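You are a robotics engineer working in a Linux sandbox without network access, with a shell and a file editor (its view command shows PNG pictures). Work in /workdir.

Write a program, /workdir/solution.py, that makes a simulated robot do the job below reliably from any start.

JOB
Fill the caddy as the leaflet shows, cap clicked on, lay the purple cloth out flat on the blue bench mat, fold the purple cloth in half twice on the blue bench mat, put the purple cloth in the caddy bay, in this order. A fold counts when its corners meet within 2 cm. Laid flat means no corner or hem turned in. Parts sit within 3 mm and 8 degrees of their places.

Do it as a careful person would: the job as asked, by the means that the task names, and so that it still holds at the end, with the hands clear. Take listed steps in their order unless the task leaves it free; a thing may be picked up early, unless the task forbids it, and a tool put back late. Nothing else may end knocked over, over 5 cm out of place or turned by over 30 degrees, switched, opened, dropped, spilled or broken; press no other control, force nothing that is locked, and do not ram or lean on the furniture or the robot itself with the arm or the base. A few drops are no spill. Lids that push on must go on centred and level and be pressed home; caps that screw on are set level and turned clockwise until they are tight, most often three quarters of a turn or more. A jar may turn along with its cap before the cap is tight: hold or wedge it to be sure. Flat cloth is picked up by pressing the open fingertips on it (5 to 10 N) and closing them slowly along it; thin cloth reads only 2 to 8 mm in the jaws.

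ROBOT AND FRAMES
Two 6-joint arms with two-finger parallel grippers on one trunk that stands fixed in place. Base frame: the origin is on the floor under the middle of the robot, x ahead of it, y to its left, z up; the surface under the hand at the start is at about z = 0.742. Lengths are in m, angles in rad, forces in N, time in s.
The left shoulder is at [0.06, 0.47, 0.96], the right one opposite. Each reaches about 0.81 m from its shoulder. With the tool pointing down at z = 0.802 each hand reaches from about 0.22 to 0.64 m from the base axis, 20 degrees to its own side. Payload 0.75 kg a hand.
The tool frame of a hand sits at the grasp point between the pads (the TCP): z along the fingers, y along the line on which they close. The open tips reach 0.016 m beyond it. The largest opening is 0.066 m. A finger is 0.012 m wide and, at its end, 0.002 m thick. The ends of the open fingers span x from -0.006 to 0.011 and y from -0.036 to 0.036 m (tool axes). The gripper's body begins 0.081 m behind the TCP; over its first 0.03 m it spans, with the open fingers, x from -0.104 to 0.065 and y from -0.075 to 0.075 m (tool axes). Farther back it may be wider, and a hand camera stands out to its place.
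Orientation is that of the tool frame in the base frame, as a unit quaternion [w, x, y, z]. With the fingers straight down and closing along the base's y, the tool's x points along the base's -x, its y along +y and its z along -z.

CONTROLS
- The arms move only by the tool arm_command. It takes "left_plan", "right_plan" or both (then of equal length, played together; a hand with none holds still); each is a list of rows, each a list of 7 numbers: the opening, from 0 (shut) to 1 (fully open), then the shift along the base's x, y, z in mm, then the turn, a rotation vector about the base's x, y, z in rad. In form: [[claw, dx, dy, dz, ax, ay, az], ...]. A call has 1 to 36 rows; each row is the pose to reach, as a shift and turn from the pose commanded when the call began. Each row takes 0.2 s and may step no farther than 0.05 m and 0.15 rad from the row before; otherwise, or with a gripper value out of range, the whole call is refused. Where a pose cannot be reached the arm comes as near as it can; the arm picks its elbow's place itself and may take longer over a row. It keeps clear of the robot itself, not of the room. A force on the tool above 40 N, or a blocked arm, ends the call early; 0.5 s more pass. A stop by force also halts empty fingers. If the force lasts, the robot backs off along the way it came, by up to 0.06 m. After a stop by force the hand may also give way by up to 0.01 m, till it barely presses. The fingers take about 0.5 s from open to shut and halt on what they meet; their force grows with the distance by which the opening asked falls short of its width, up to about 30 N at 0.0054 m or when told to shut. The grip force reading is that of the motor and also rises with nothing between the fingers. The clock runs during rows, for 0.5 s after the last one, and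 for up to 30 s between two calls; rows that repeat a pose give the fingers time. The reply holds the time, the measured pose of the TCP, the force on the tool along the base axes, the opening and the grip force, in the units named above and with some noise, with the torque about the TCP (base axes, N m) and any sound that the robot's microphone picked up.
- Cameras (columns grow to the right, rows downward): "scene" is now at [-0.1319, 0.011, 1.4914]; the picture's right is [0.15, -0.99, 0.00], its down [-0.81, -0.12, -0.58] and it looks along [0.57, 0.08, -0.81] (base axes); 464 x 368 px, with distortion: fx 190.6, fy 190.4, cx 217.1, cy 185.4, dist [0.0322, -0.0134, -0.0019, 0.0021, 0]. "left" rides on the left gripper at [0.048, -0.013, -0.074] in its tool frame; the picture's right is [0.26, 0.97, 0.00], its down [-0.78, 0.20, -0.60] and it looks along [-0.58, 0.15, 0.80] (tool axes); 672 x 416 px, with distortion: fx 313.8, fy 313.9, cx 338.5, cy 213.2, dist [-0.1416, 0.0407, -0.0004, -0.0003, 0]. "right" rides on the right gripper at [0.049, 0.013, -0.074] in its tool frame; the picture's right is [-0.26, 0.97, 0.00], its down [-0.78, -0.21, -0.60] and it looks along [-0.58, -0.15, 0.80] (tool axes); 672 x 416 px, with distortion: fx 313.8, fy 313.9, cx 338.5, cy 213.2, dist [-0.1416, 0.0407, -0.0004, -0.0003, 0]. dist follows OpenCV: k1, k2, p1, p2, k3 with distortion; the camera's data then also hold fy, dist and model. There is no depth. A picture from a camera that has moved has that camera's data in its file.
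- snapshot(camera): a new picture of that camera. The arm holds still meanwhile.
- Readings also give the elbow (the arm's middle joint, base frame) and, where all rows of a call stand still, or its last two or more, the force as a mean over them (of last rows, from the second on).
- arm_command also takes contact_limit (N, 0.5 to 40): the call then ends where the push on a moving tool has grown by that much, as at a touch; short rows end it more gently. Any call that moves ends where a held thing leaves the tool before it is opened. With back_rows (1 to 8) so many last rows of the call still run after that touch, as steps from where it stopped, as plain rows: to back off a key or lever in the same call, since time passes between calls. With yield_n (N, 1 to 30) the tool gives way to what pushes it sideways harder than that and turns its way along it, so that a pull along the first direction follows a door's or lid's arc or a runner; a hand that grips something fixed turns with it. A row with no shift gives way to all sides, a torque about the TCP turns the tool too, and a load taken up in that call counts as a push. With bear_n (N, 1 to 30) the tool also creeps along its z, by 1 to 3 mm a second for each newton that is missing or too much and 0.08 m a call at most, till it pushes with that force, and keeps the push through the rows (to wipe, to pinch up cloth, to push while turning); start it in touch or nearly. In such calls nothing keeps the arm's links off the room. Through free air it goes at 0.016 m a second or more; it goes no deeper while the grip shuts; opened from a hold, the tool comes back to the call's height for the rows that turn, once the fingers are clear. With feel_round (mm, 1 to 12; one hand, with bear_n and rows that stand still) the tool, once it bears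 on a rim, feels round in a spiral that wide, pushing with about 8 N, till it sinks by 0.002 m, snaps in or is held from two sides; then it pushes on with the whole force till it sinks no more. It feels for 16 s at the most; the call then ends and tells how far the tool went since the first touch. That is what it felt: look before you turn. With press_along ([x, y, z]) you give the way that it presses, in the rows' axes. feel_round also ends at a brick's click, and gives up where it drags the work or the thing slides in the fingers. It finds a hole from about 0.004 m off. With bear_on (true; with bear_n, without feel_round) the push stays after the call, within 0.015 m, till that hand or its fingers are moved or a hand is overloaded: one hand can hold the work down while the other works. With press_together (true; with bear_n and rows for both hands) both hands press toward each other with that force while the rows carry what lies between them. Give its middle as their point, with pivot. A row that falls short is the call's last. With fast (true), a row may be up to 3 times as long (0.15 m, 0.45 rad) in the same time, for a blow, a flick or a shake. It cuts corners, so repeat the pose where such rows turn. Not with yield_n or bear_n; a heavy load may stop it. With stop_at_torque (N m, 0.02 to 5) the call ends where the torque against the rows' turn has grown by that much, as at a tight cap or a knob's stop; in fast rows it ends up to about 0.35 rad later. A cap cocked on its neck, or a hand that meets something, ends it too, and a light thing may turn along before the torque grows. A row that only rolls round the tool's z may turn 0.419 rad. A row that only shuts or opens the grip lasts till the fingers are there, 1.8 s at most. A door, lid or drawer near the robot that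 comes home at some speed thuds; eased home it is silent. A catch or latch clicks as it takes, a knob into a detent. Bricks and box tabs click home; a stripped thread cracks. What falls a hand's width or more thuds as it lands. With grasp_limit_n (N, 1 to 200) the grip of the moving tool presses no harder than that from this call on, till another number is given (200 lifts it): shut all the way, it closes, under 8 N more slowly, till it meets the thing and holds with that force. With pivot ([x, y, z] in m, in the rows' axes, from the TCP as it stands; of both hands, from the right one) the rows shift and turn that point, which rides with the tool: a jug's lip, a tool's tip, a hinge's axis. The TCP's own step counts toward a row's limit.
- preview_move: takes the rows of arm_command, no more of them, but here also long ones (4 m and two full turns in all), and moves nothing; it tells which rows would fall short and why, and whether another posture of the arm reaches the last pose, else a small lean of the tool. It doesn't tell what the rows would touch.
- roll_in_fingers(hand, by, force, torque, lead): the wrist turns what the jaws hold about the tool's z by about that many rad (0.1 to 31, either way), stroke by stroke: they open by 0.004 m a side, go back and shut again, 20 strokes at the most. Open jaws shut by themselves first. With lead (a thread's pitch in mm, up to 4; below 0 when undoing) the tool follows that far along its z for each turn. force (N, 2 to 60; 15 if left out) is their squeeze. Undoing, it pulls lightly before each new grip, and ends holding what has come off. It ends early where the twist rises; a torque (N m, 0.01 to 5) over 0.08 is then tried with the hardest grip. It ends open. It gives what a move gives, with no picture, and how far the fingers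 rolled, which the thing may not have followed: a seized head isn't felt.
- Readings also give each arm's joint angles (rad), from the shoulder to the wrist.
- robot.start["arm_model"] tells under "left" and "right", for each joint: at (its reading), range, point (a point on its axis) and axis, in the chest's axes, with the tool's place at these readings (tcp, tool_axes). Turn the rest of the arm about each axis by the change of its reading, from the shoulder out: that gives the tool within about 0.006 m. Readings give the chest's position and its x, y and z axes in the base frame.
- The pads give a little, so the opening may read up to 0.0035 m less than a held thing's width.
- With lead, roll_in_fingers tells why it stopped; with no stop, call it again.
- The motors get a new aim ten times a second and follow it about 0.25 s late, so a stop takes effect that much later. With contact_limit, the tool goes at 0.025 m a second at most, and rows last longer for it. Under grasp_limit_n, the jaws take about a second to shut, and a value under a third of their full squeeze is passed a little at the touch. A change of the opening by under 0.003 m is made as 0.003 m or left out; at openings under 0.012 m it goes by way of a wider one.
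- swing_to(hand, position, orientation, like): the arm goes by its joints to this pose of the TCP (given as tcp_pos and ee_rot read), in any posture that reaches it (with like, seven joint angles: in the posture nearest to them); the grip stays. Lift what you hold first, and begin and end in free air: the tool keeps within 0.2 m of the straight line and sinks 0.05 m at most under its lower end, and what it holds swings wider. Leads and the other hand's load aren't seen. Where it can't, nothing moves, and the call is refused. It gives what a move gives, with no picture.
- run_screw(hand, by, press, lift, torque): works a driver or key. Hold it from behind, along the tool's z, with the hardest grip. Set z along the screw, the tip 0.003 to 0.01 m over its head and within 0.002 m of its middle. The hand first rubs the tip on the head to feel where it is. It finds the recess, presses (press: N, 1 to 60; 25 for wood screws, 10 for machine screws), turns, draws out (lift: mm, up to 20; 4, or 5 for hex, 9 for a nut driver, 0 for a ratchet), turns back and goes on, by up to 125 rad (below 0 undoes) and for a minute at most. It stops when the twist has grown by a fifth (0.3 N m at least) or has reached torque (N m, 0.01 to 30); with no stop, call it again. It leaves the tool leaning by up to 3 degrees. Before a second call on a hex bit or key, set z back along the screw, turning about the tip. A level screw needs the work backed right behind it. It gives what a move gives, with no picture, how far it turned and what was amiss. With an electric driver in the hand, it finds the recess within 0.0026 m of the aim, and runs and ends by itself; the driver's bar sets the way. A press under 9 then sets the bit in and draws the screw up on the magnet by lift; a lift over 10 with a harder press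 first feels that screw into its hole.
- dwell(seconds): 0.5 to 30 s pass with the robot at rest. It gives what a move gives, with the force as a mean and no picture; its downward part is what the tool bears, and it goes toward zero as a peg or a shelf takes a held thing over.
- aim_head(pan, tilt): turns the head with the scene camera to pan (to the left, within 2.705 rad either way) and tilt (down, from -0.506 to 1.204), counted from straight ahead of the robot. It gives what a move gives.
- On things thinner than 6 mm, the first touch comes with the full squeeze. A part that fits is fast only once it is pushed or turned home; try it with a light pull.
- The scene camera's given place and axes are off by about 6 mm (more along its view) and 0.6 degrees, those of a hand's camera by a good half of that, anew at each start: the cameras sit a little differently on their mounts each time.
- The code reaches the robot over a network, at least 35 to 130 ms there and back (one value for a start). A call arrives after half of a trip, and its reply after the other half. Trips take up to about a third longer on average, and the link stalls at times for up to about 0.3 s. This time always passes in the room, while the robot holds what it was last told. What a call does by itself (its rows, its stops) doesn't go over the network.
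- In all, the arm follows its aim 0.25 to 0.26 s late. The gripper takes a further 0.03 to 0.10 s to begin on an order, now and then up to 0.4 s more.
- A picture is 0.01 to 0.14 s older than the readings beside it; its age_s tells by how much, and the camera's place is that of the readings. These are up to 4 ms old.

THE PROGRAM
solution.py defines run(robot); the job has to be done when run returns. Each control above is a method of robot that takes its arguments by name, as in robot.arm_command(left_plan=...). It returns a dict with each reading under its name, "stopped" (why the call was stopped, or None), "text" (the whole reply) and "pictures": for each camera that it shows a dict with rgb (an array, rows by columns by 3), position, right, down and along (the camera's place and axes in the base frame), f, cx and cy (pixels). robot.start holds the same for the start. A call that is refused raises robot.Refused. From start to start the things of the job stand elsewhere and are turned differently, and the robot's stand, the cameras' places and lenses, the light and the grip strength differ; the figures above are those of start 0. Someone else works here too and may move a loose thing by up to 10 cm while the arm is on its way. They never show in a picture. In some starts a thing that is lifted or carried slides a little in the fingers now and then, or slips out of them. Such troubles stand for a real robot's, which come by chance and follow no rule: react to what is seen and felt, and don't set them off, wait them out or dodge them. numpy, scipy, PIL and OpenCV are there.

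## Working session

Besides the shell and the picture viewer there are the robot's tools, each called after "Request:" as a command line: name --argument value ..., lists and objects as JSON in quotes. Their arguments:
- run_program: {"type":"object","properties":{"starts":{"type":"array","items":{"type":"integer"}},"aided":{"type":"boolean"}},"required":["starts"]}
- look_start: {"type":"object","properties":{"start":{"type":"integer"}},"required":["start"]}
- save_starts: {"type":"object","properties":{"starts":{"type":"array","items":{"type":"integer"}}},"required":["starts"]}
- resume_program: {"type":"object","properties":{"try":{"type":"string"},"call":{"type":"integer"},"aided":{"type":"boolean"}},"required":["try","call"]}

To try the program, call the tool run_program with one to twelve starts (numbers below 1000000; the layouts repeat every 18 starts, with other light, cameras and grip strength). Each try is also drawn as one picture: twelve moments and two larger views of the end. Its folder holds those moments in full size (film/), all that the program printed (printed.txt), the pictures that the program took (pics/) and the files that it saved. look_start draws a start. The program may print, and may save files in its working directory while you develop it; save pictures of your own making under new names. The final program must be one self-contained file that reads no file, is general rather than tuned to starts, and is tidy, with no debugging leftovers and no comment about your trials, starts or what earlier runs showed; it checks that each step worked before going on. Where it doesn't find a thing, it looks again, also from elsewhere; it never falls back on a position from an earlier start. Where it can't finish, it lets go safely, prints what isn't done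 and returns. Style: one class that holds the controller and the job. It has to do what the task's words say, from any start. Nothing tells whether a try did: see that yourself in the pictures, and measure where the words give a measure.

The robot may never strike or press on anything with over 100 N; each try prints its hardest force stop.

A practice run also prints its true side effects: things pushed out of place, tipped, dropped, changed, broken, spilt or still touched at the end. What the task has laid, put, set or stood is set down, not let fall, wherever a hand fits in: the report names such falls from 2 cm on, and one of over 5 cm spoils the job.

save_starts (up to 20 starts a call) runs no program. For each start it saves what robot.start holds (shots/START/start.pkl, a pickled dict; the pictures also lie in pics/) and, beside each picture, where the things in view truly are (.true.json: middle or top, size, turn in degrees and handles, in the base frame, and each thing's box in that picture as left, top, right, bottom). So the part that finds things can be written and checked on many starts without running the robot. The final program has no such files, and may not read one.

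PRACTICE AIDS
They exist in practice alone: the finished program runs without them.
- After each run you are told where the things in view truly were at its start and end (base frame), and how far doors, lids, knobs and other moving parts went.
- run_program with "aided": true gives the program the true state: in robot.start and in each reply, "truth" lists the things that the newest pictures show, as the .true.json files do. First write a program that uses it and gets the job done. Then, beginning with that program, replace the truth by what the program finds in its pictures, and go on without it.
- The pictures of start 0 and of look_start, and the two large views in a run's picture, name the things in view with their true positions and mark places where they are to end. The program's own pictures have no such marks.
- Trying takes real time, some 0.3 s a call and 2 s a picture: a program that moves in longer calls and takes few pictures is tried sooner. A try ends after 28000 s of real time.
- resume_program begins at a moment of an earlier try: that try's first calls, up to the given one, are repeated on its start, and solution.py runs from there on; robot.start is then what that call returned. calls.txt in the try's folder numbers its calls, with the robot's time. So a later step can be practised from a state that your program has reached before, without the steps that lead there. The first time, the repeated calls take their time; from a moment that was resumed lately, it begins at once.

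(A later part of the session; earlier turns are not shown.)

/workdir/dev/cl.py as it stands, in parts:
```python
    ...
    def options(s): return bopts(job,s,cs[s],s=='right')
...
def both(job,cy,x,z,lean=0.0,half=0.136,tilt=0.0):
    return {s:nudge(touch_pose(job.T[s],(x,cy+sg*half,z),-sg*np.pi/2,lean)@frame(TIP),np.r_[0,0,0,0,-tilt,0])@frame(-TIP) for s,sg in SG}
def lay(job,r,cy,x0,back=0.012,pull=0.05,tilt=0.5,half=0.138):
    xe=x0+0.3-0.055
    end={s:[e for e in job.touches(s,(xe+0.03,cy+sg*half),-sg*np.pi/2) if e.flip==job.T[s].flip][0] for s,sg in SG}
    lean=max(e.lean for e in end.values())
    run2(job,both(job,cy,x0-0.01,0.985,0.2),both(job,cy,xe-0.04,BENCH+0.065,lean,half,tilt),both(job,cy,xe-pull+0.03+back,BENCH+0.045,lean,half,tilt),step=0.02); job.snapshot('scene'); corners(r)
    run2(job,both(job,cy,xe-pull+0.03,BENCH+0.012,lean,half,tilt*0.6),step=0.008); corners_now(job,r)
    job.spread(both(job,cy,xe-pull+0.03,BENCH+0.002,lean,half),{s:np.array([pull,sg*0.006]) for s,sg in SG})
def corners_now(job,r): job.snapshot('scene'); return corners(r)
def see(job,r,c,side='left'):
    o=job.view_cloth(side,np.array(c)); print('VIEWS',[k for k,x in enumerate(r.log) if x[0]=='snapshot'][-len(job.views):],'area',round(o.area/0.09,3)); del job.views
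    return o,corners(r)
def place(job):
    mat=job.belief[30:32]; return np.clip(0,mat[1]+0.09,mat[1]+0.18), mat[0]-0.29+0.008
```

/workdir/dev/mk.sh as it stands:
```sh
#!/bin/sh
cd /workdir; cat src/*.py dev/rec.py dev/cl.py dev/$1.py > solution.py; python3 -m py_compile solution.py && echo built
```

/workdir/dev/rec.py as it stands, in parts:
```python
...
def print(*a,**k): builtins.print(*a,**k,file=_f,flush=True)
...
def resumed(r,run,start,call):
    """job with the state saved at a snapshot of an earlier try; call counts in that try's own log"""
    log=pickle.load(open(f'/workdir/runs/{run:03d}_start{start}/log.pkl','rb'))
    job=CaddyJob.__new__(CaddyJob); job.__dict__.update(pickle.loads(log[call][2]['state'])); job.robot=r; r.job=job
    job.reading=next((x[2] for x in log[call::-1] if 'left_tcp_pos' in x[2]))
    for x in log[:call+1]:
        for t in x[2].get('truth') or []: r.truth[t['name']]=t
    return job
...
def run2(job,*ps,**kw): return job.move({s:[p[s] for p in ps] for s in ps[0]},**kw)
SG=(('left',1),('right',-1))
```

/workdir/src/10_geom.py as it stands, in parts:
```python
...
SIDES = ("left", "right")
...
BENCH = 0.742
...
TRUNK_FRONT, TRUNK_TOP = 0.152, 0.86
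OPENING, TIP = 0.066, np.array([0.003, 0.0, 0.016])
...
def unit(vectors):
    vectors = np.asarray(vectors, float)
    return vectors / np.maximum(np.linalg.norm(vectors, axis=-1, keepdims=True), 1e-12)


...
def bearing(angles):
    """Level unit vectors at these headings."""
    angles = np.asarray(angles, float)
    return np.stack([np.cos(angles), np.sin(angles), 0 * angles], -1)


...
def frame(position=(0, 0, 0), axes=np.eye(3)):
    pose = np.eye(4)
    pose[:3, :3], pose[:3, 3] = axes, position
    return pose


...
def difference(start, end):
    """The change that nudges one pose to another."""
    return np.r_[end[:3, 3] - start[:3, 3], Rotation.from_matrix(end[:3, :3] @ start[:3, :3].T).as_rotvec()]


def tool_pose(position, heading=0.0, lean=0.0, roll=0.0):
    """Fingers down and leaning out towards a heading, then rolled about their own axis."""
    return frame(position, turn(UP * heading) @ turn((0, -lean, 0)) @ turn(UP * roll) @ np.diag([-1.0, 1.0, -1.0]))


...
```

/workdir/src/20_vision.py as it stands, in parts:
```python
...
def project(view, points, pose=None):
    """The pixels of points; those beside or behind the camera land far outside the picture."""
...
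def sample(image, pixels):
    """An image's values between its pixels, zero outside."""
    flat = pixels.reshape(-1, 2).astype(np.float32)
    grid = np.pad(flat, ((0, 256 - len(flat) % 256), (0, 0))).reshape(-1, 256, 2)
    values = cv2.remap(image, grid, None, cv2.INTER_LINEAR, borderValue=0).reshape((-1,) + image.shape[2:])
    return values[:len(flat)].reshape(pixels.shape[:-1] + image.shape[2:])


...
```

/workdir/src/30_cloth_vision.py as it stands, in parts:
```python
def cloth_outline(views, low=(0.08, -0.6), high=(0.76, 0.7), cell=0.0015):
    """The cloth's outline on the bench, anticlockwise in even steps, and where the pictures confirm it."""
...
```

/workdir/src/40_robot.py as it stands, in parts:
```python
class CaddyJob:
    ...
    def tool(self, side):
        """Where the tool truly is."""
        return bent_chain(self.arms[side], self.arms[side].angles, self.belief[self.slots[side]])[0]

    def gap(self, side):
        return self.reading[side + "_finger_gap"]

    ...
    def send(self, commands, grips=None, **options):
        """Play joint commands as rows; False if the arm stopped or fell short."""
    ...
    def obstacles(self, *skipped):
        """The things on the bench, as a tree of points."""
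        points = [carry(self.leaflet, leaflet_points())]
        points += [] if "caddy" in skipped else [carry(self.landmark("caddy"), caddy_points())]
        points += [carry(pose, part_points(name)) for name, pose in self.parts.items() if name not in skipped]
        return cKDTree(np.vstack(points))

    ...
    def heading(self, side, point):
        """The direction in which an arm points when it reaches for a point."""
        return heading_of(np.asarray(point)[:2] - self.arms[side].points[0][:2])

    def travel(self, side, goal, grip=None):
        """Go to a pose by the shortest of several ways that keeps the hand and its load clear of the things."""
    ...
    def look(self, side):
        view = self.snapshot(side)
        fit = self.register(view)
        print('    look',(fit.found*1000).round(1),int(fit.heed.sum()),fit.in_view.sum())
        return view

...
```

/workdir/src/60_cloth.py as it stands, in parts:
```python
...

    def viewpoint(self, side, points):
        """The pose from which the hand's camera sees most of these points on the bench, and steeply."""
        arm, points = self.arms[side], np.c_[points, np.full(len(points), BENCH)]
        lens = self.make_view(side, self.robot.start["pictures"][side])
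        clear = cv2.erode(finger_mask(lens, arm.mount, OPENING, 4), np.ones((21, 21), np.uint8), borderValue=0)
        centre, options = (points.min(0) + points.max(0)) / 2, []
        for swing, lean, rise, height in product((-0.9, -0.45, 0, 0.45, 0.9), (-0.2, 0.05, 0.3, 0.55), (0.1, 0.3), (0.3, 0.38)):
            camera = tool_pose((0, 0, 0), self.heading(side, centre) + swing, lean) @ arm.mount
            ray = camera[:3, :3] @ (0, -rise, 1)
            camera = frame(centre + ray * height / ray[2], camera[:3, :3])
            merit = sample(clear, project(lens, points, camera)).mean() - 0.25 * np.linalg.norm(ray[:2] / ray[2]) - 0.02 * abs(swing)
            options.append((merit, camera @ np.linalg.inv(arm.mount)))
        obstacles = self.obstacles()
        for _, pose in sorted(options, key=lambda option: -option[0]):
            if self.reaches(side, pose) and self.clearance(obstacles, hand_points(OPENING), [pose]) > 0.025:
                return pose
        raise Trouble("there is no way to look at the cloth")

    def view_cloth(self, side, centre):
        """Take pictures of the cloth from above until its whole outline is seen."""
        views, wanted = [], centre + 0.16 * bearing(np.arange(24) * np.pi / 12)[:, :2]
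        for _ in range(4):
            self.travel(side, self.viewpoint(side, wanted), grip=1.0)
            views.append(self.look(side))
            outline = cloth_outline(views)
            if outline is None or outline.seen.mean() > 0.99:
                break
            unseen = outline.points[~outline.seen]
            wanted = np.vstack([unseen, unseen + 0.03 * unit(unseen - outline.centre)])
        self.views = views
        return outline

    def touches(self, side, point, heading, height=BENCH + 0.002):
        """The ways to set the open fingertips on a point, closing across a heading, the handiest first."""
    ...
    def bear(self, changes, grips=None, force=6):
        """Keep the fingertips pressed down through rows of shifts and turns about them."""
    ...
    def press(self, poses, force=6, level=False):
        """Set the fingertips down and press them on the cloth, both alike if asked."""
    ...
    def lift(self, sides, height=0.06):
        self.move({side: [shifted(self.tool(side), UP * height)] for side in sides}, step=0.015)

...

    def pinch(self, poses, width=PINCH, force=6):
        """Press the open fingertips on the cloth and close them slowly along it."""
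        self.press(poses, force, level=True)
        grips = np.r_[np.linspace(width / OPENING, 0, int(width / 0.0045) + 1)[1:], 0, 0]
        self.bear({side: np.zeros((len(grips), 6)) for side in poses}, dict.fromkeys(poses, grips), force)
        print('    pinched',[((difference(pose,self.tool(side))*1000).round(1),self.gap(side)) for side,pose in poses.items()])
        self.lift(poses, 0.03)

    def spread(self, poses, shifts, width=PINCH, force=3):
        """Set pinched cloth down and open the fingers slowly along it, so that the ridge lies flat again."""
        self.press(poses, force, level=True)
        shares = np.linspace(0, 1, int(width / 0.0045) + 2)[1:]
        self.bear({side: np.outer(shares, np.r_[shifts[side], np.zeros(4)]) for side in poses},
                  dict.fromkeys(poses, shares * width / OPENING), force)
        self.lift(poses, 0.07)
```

```bash
cd /workdir; cat > dev/lg.sh <<'E'
#!/bin/sh
# lg.sh RUN START [tail] [width]
grep -v 'snapshot\|travel\|    look' /workdir/runs/0$1_start$2/log.txt | sed 's/, .press_along.: \[0, 0, -1\]//; s/ arm_command//; s/np.float64//g; s/array//g; s/ w=[0-9.]*//; s/ gf=[0-9.]*//g' | tail -${3:-12} | cut -c1-${4:-190}
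E
python3 - <<'E'
s=open('src/60_cloth.py').read()
a=s.index("        for swing, lean, rise, height in product"); b=s.index("        obstacles = self.obstacles()\n        for _, pose in sorted(options")
s=s[:a]+'''        for swing, lean, rise, height in product(swings, np.arange(-0.3, 0.6, 0.1), (0.1, 0.3), (0.27, 0.33, 0.39)):
            camera = tool_pose((0, 0, 0), self.heading(side, centre) + swing, lean) @ arm.mount
            ray = camera[:3, :3] @ (0, -rise, 1)
            camera = frame(centre + ray * height / ray[2], camera[:3, :3])
            past_trunk = points[:, 0] + (camera[0, 3] - points[:, 0]) * (TRUNK_TOP - BENCH) / height > TRUNK_FRONT + 0.015
            shown = sample(clear, project(lens, points, camera)) * past_trunk
            options.append((shown.mean() - 0.4 * np.linalg.norm(ray[:2] / ray[2]), camera @ np.linalg.inv(arm.mount)))
'''+s[b:]
s=s.replace("def viewpoint(self, side, points):","def viewpoint(self, side, points, swings):")
a=s.index("        views, wanted = [], centre"); b=s.index("        self.views = views")
s=s[:a]+'''        views, wanted = [], centre + 0.16 * bearing(np.arange(24) * np.pi / 12)[:, :2]
        for swings in ((-0.7, -0.4), (0.4, 0.7), *[np.arange(-1.2, 1.3, 0.4)] * 2):
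            self.travel(side, self.viewpoint(side, wanted, swings), grip=1.0)
            views.append(self.look(side))
            outline = cloth_outline(views)
            if outline is None or (len(views) > 1 and outline.seen.mean() > 0.99):
                break
            unseen = outline.points[~outline.seen]
            wanted = np.vstack([outline.points[::8 if len(views) == 1 else 40], unseen, unseen + 0.03 * unit(unseen - outline.centre)])
'''+s[b:]
a=s.index("    def pinch(self"); b=s.index("    def spread(self")
s=s[:a]+'''    def pinch(self, poses, force=6):
        """Press the open fingertips on the cloth and close them slowly along it."""
        self.press(poses, force, level=True)
        for _ in range(4):
            gaps = {side: self.gap(side) for side in poses}
            count = int(max(gaps.values()) / 0.0045) + 1
            grips = {side: np.r_[np.linspace(gap / OPENING, 0, count + 1)[1:], 0] for side, gap in gaps.items()}
            if self.bear({side: np.zeros((count + 1, 6)) for side in poses}, grips, force):
                break
        print('    pinched',[((difference(pose,self.tool(side))*1000).round(1),self.gap(side)) for side,pose in poses.items()])
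        self.lift(poses, 0.03)

'''+s[b:]
open('src/60_cloth.py','w').write(s)
s=open('dev/cl.py').read()
a=s.index('def lay('); b=s.index('def corners_now')
s=s[:a]+'''def lay(job,r,cy,x0,tilt=0.6,half=0.138,h=0.028):
    xe=x0+0.3-0.045
    end={s:[e for e in job.touches(s,(xe,cy+sg*half),-sg*np.pi/2) if e.flip==job.T[s].flip][0] for s,sg in SG}
    lean=max(e.lean for e in end.values())
    run2(job,both(job,cy,x0-0.01,0.985,0.2),both(job,cy,xe-0.04,BENCH+0.065,lean,half,tilt),both(job,cy,xe,BENCH+h,lean,half,tilt),step=0.02); corners_now(job,r)
    job.send({s:[job.arms[s].command]*4 for s in SIDES},{s:np.array([0.12,0.24,0.36,0.48]) for s in SIDES}); corners_now(job,r)
    job.lift(SIDES,0.07)
'''+s[b:]
open('dev/cl.py','w').write(s)
E
cat > dev/e12.py <<'E'
def main(r):
    job=resumed(r,20,1,55); cy,x0=place(job)
    lay(job,r,cy,x0)
    job.travel('right',tool_pose((0.3,-0.45,1.0)))
    o,C=see(job,r,(x0+0.15,cy))
E
dev/mk.sh e12; sed -n 54,58p runs/020_start1/calls.txt | cut -c1-80
```

```text
built
54 117.0 s arm_command
55 117.0 s snapshot
56 122.0 s arm_command
57 122.0 s snapshot
58 124.0 s arm_command
```

Request:
resume_program --try "020_start1" --call 55 --aided true

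```text
start 1: the program ran to its end; ended at 131 s after 6 calls; force stops 0; side effects: none; picture: runs/021_start1/film.png
truly, at the start (base frame, m): screen cleaner bottle middle [0.648, -0.327, 0.791], turned -80.0 degrees; swab tube middle [0.531, -0.343, 0.784], turned -100.0 degrees; dust brush middle [0.499, -0.453, 0.793], turned -108.0 degrees; spray cap middle [0.611, -0.434, 0.756], turned 99.0 degrees; purple cloth middle [0.441, 0.315, 0.755], its own corners [[0.45, 0.382, 0.748], [0.411, 0.316, 0.741], [0.44, 0.197, 0.741], [0.53, 0.372, 0.741]], 24% lying open; blue bench mat top [0.455, -0.15, 0.742], turned -90.0 degrees; caddy bay top [0.301, -0.335, 0.746], turned -90.0 degrees; cleaning caddy middle [0.335, -0.335, 0.757], turned -90.0 degrees; slim battery middle [0.53, -0.665, 0.756], turned -90.0 degrees
truly, at the end (base frame, m): screen cleaner bottle middle [0.648, -0.327, 0.791], turned -80.0 degrees; swab tube middle [0.531, -0.343, 0.784], turned -100.0 degrees; dust brush middle [0.499, -0.453, 0.793], turned -108.0 degrees; spray cap middle [0.611, -0.434, 0.756], turned 99.0 degrees; purple cloth middle [0.326, -0.006, 0.746], its own corners [[0.178, 0.133, 0.743], [0.19, -0.146, 0.745], [0.442, -0.145, 0.745], [0.436, 0.144, 0.743]], 84% lying open; blue bench mat top [0.455, -0.15, 0.742], turned -90.0 degrees; caddy bay top [0.301, -0.335, 0.746], turned -90.0 degrees; cleaning caddy middle [0.335, -0.335, 0.757], turned -90.0 degrees; leaflet middle [0.69, -0.021, 0.875], turned -98.0 degrees; slim battery middle [0.53, -0.665, 0.756], turned -90.0 degrees; back cover middle [0.385, -0.755, 0.748], turned -95.0 degrees; red scrap tray middle [0.38, 0.57, 0.754], turned -90.0 degrees
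^^^^^^^^^^^^^^^^^
  File "solution.py", line 1278, in see
    o=job.view_cloth(side,np.array(c)); print('VIEWS',[k for k,x in enumerate(r.log) if x[0]=='snapshot'][-len(job.views):],'area',round(o.area/0.09,3)); del job.views
  File "solution.py", line 1088, in view_cloth
    self.travel(side, self.viewpoint(side, wanted, swings), grip=1.0)
                      ~~~~~~~~~~~~~~^^^^^^^^^^^^^^^^^^^^^^
  File "solution.py", line 1068, in viewpoint
    lens = self.make_view(side, self.robot.start["pictures"][side])
                                ~~~~~~~~~~~~~~~~~~~~~~~~~~~~^^^^^^
KeyError: 'left'
```

```bash
cd /workdir; python3 dev/c4.py 21 1; dev/lg.sh 21 1 14
```

```text
1 []
Traceback (most recent call last):
  File "solution.py", line 1205, in run
    try: main(r)
         ~~~~^^^
  File "solution.py", line 1286, in main
    o,C=see(job,r,(x0+0.15,cy))
        ~~~^^^^^^^^^^^^^^^^^^^^
  File "solution.py", line 1278, in see
  File "solution.py", line 1088, in view_cloth
  File "solution.py", line 1068, in viewpoint
    lens = self.make_view(side, self.robot.start["pictures"][side])
                                ~~~~~~~~~~~~~~~~~~~~~~~~~~~~^^^^^^
KeyError: 'left'Traceback (most recent call last):
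  File "/workdir/dev/c4.py", line 26, in <module>
    if len(sts)==1: sheet(T[0],4,'/workdir/pics/a.png',min(1500,400*min(n,4)))
                    ~~~~~^^^^^^^^^^^^^^^^^^^^^^^^^^^^^^^^^^^^^^^^^^^^^^^^^^^^^
  File "/workdir/dev/view.py", line 10, in sheet
    H=max(i.shape[0] for i in ims);W=max(i.shape[1] for i in ims)
ValueError: max() iterable argument is empty
```

View /workdir/pics/a.png

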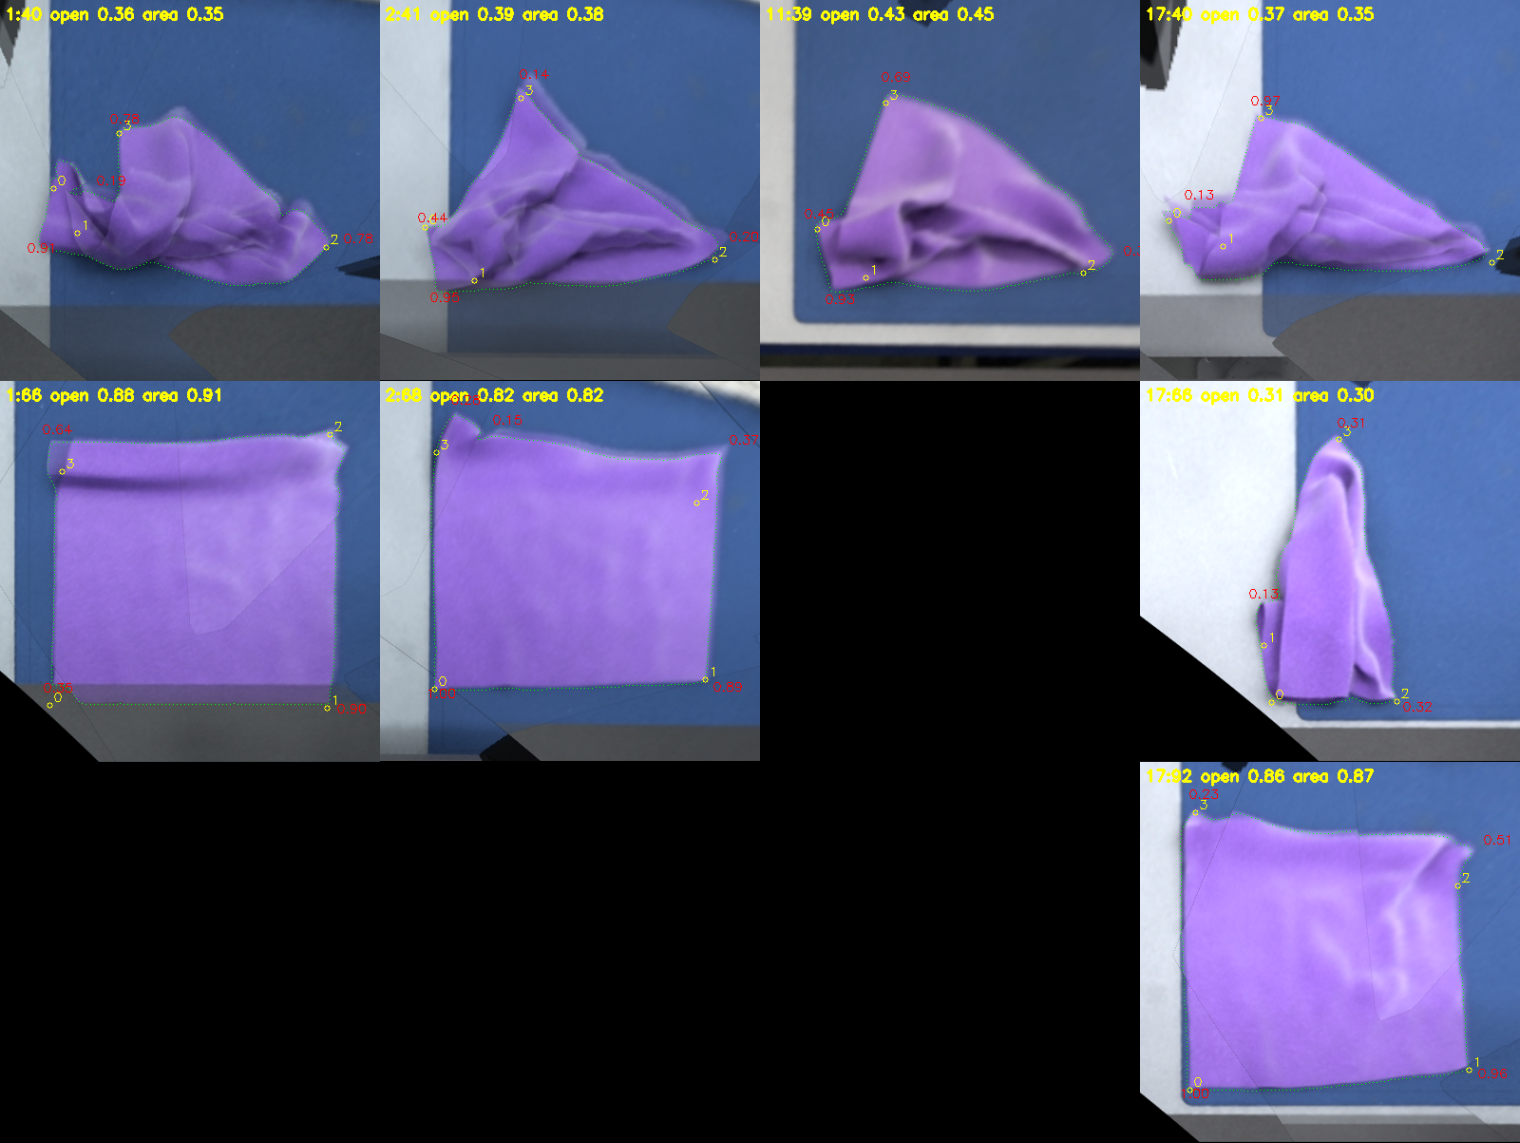

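```bash
cd /workdir; ls; wc -l src/*.py dev/*.py; cat dev/mk.sh; cat src/10_geom.py
```

```text
__pycache__
dev
log.txt
pics
runs
shots
solution.py
src
start0
   231 src/10_geom.py
   264 src/20_vision.py
    58 src/30_cloth_vision.py
   314 src/40_robot.py
   181 src/50_parts.py
   126 src/60_cloth.py
    58 dev/ba1.py
    41 dev/ba2.py
    66 dev/base.py
    29 dev/c1.py
    17 dev/c2.py
    18 dev/c3.py
    27 dev/c4.py
    21 dev/cal1.py
    20 dev/cal2.py
    72 dev/cal3.py
    76 dev/cal4.py
    26 dev/cal5.py
    14 dev/cal6.py
    45 dev/cl.py
    22 dev/col1.py
    31 dev/e1.py
    11 dev/e10.py
    16 dev/e11.py
     5 dev/e12.py
    24 dev/e2.py
    23 dev/e3.py
    48 dev/e4.py
     6 dev/e5.py
    10 dev/e6.py
    32 dev/e7.py
    21 dev/e8.py
    41 dev/e9.py
    20 dev/fr1.py
    27 dev/id1.py
    10 dev/id2.py
    29 dev/kin.py
    10 dev/lay.py
    22 dev/off.py
    62 dev/rec.py
    10 dev/t1.py
    19 dev/t2.py
    13 dev/t3.py
    22 dev/t4.py
    28 dev/t5.py
    17 dev/t6.py
    18 dev/t7.py
    10 dev/t8.py
    35 dev/view.py
  2346 total
#!/bin/sh
cd /workdir; cat src/*.py dev/rec.py dev/cl.py dev/$1.py > solution.py; python3 -m py_compile solution.py && echo built
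"""Fill the cleaning caddy, then spread the purple cloth, fold it twice and stow it."""
from itertools import product
from types import SimpleNamespace

import cv2
import numpy as np
from scipy.ndimage import gaussian_filter1d, maximum_filter1d
from scipy.spatial import cKDTree
from scipy.spatial.transform import Rotation

SIDES = ("left", "right")
UP = np.array([0.0, 0.0, 1.0])

# The bench and its things (m). The caddy's x axis points from its bay to its sockets.
BENCH = 0.742
MAT_HALF = np.array([0.29, 0.34])
CADDY_HALF = np.array([0.135, 0.100])
RIM_HEIGHT, DIVIDER_HEIGHT, FOAM_HEIGHT, FLOOR_HEIGHT = 0.030, 0.029, 0.0278, 0.004
FOAM_NEAR, FOAM_FAR, FOAM_SIDE = 0.0674, 0.1325, 0.0975
SOCKETS = {"bottle": (0.1001, 0.060, 0.0157), "tube": (0.1001, 0.0, 0.0117), "brush": (0.1001, -0.060, 0.0087)}
PROFILES = {  # From the foot up: radius and height in mm, and the colour of the surface that begins there.
    "bottle": [(15, 0, "azure"), (15, 27.6, "light"), (15.4, 27.7, "light"), (15.4, 66, "azure"), (15, 66.1, "azure"),
               (15, 70.2, "azure"), (9.6, 74.4, "light"), (9.6, 86.5, "light"), (6, 86.8, "light"), (6, 98, "light")],
    "tube": [(11, 0, "light"), (11, 31.5, "light"), (11.4, 31.6, "light"), (11.4, 62.2, "light"), (11, 62.3, "light"),
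             (11, 71.9, "green"), (12, 72, "green"), (12, 84, "green")],
    "brush": [(8, 0, "orange"), (8, 60, "orange"), (6.4, 65.8, "light"), (6.1, 76, "dark"), (9, 95.6, "dark"),
              (7, 103, "dark")],
    "cap": [(12.5, 0, "light"), (12.5, 28, "light")],
}
GRIP_HEIGHTS = {"bottle": 0.058, "tube": 0.060, "brush": 0.056, "cap": 0.023}
CAP_SEAT, STAND_OFF = 0.073, 0.075
LEAFLET_HALF, LEAFLET_TOP, LEAFLET_FOOT = 0.21, np.array([0.134, 0.0, 0.265]), 0.193
CLOTH, STITCH, PINCH = 0.30, 0.002, 0.048

# The robot.
JOINTS = [0, 1, 3, 4, 5, 6]
UPPER_ARM, FOREARM, HAND, ELBOW_CRANK = 0.3058, 0.300, 0.1996, 0.1955
EASY_RANGE = np.array([(-2.6, -1.5, 0.65, -2.2, 0.22, -2.85), (2.6, 1.15, 3.0, 2.2, 2.1, 2.85)])
DEAD_BAND = np.array([0.005, 0.013, 0.005, 0.002, 0.002, 0.003])
TRUNK_FRONT, TRUNK_TOP = 0.152, 0.86
OPENING, TIP = 0.066, np.array([0.003, 0.0, 0.016])
FINGER_EDGE = np.array([[13.1, 11.8, -8.0], [8.3, 0.5, 16.8], [-1.6, 0.1, 15.6], [-17.7, 4.4, -30.0]]) / 1000
FINGER_BULK = np.array([[8.3, 2.5, 16.8], [8.3, 0, 16.8], [-1.6, 0, 15.6], [-1.6, 2.5, 15.6], [-25, 6, -50],
                        [16, 5, -50], [15, 19, -21], [15, 40, -30], [15, 50, -48], [-22, 50, -48]]) / 1000
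ARM_ERRORS = np.r_[0.025, 0.02, 0.025, 0.06, 0.04, 0.06, 0.04, 0.05, 0.04, [0.0015] * 3, [0.004] * 3]
POSE_NOISE = np.r_[[0.0012] * 3, [0.004] * 3]


class Trouble(Exception):
    """A step could not be done."""


# ---------------------------------------------------------------- geometry

def unit(vectors):
    vectors = np.asarray(vectors, float)
    return vectors / np.maximum(np.linalg.norm(vectors, axis=-1, keepdims=True), 1e-12)


def cross(first, second):
    """The cross product of level vectors."""
    return first[..., 0] * second[..., 1] - first[..., 1] * second[..., 0]


def heading_of(vector):
    return np.arctan2(vector[1], vector[0])


def bearing(angles):
    """Level unit vectors at these headings."""
    angles = np.asarray(angles, float)
    return np.stack([np.cos(angles), np.sin(angles), 0 * angles], -1)


def turn(vector):
    """The rotation matrix of a rotation vector."""
    return cv2.Rodrigues(np.array(vector, float))[0]


def frame(position=(0, 0, 0), axes=np.eye(3)):
    pose = np.eye(4)
    pose[:3, :3], pose[:3, 3] = axes, position
    return pose


def flat_frame(place):
    """The frame of a thing that stands on the bench at (x, y, yaw)."""
    return frame((place[0], place[1], BENCH), turn(UP * place[2]))


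def carry(pose, points):
    return np.asarray(points, float) @ pose[:3, :3].T + pose[:3, 3]


def nudge(pose, change):
    """Shift a pose, and turn it about its own origin, both along the base's axes."""
    return frame(pose[:3, 3] + change[:3], turn(change[3:]) @ pose[:3, :3])


def shifted(pose, shift):
    return frame(pose[:3, 3] + shift, pose[:3, :3])


def difference(start, end):
    """The change that nudges one pose to another."""
    return np.r_[end[:3, 3] - start[:3, 3], Rotation.from_matrix(end[:3, :3] @ start[:3, :3].T).as_rotvec()]


def tool_pose(position, heading=0.0, lean=0.0, roll=0.0):
    """Fingers down and leaning out towards a heading, then rolled about their own axis."""
    return frame(position, turn(UP * heading) @ turn((0, -lean, 0)) @ turn(UP * roll) @ np.diag([-1.0, 1.0, -1.0]))


def slopes(function, at, step=1e-5):
    """A function's value, and its derivatives along the last axis."""
    value = function(at)
    return value, np.stack([(function(at + step * axis) - value) / step for axis in np.eye(len(at))], -1)


def chain(arm, angles):
    """The tool's pose and the arm's Jacobian at these joint angles."""
    pose, points, axes = np.eye(4), [], []
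    for point, axis, angle in zip(arm.points, arm.axes, angles - arm.home):
        points.append(carry(pose, point))
        axes.append(pose[:3, :3] @ axis)
        swing = turn(axis * angle)
        pose = pose @ frame(point - swing @ point, swing)
    pose = pose @ arm.home_pose
    return pose, np.vstack([np.cross(axes, pose[:3, 3] - np.array(points)).T, np.transpose(axes)])


def bent_chain(arm, angles, errors):
    """The tool's pose with the joints' offsets, their sag under the arm's weight and the hand's own offset."""
    true_angles = angles + errors[:6]
    true_angles[[1, 2, 4]] -= errors[6:9] * chain(arm, angles)[1][2, [1, 2, 4]]
    pose, jacobian = chain(arm, true_angles)
    return pose @ nudge(np.eye(4), errors[9:]), jacobian


def joint_angles(arm, pose, guess, errors=np.zeros(15)):
    """The angles that bring the tool nearest to a pose, and by how much they miss it."""
    angles = np.array(guess, float)
    for _ in range(40):
        reached, jacobian = bent_chain(arm, angles, errors)
        miss = difference(reached, pose)
        if np.abs(miss).max() < 2e-5:
            break
        step = np.linalg.solve(jacobian.T @ jacobian + 1e-4 * np.eye(6), jacobian.T @ miss)
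        angles = np.clip(angles + step * min(1.0, 0.3 / max(np.abs(step).max(), 1e-9)), *arm.limits.T)
    return angles, np.linalg.norm(miss[:3]) + 0.1 * np.linalg.norm(miss[3:])


def posture(arm, pose):
    """The joint angles of a pose, with the elbow up and the wrist bent down."""
    x, y, z = pose[:3, 3] - HAND * pose[:3, 2] - arm.points[1]
    bend = np.arccos(np.clip((x * x + y * y + z * z - UPPER_ARM ** 2 - FOREARM ** 2) / (2 * UPPER_ARM * FOREARM), -1, 1))
    upper = np.arctan2(np.hypot(x, y), z) - np.arctan2(FOREARM * np.sin(bend), UPPER_ARM + FOREARM * np.cos(bend))
    wrist = (turn(UP * np.arctan2(y, x)) @ turn((0, upper + bend, 0))).T @ pose[:3, :3]
    mirror = np.sign(arm.axes[0, 2])
    return np.array([mirror * np.arctan2(y, x), upper - ELBOW_CRANK, bend + ELBOW_CRANK,
                     mirror * np.arctan2(wrist[1, 2], wrist[0, 2]), np.arccos(np.clip(wrist[2, 2], -1, 1)),
                     mirror * np.arctan2(wrist[2, 1], -wrist[2, 0])])


def lattice(corner, *sides, spacing=0.01):
    """Points that fill a line, a parallelogram or a block, from one corner and the sides that meet there."""
    points = np.array([corner], float)
    for side in np.array(sides, float):
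        steps = np.linspace(0, 1, int(np.linalg.norm(side) / spacing) + 2)
        points = (points[:, None] + steps[:, None] * side).reshape(-1, 3)
    return points


def hand_points(gap):
    """Points on the fingers, the gripper's body and its camera, in the tool's frame."""
    pieces = [lattice((-0.104, -0.078, z), (0.169, 0, 0), (0, 0.156, 0), spacing=0.014) for z in (-0.081, -0.11)]
    pieces.append(lattice((0.03, -0.035, -0.08), (0.04, 0, 0), (0, 0.07, 0), (0, 0, 0.015), spacing=0.016))
    for share in np.linspace(0, 1, 11):
        section = lattice((-0.004 - 0.026 * share, gap / 2, 0.016 - 0.097 * share), (0.013 + 0.035 * share, 0, 0),
                          (0, 0.003 + 0.04 * share, 0), spacing=0.014)
        pieces += [section, section * (1, -1, 1)]
    return np.vstack(pieces)


def leaflet_points():
    """Points on the leaflet's easel, in the frame of its lower front edge."""
    corner, across = np.array([0, -LEAFLET_HALF, 0]), np.array([0, 2 * LEAFLET_HALF, 0])
    back = LEAFLET_TOP - (LEAFLET_FOOT, 0, 0)
    ends = [lattice(corner + end + share * LEAFLET_TOP, ((1 - share) * LEAFLET_FOOT, 0, 0))
            for end in (0, across) for share in np.linspace(0, 1, 27)]
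    return np.vstack([lattice(corner, across, LEAFLET_TOP), lattice(corner + (LEAFLET_FOOT, 0, 0), across, back), *ends])


def caddy_points():
    """Points on the caddy's rim and its foam block."""
    rim = [lattice((*start, RIM_HEIGHT), (*(end - start), 0), spacing=0.006)
           for start, end, _ in rectangle_sides(-CADDY_HALF, CADDY_HALF)]
    foam = lattice((FOAM_NEAR - 0.003, -FOAM_SIDE, DIVIDER_HEIGHT), (FOAM_FAR - FOAM_NEAR, 0, 0), (0, 2 * FOAM_SIDE, 0))
    return np.vstack([*rim, foam])


def profile_of(name):
    """A part's radii, heights and colours."""
    radii, heights, colours = zip(*PROFILES[name])
    return np.array(radii) / 1000, np.array(heights) / 1000, colours


def part_points(name):
    """Points on a part's surface."""
    radii, heights, _ = profile_of(name)
    levels = np.r_[heights, np.arange(0, heights[-1], 0.008)]
    rings = np.interp(levels, heights, radii)[:, None, None] * bearing(np.arange(12) * np.pi / 6)
    return (rings + levels[:, None, None] * UP).reshape(-1, 3)


def rectangle_sides(low, high):
    """A rectangle's sides, anticlockwise, with their outward normals."""
    corners = np.array([high, (low[0], high[1]), low, (high[0], low[1])])
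    return zip(corners, np.roll(corners, -1, 0), np.array([(0, 1), (-1, 0), (0, -1), (1, 0)]))


def tip_pose(point, heading=0.0, lean=0.0, roll=0.0):
    """The tool's pose with the fingertips at a point."""
    return tool_pose(point, heading, lean, roll) @ frame(-TIP)


def touch_pose(touch, point=None, heading=None, lean=None):
    """The tool's pose for a touch, or for the same hold at another point, heading or lean."""
    point, heading, lean = (touch.point if point is None else point, touch.heading if heading is None else heading,
                            touch.lean if lean is None else lean)
    return tip_pose(point, heading, lean, touch.flip * np.pi)
```

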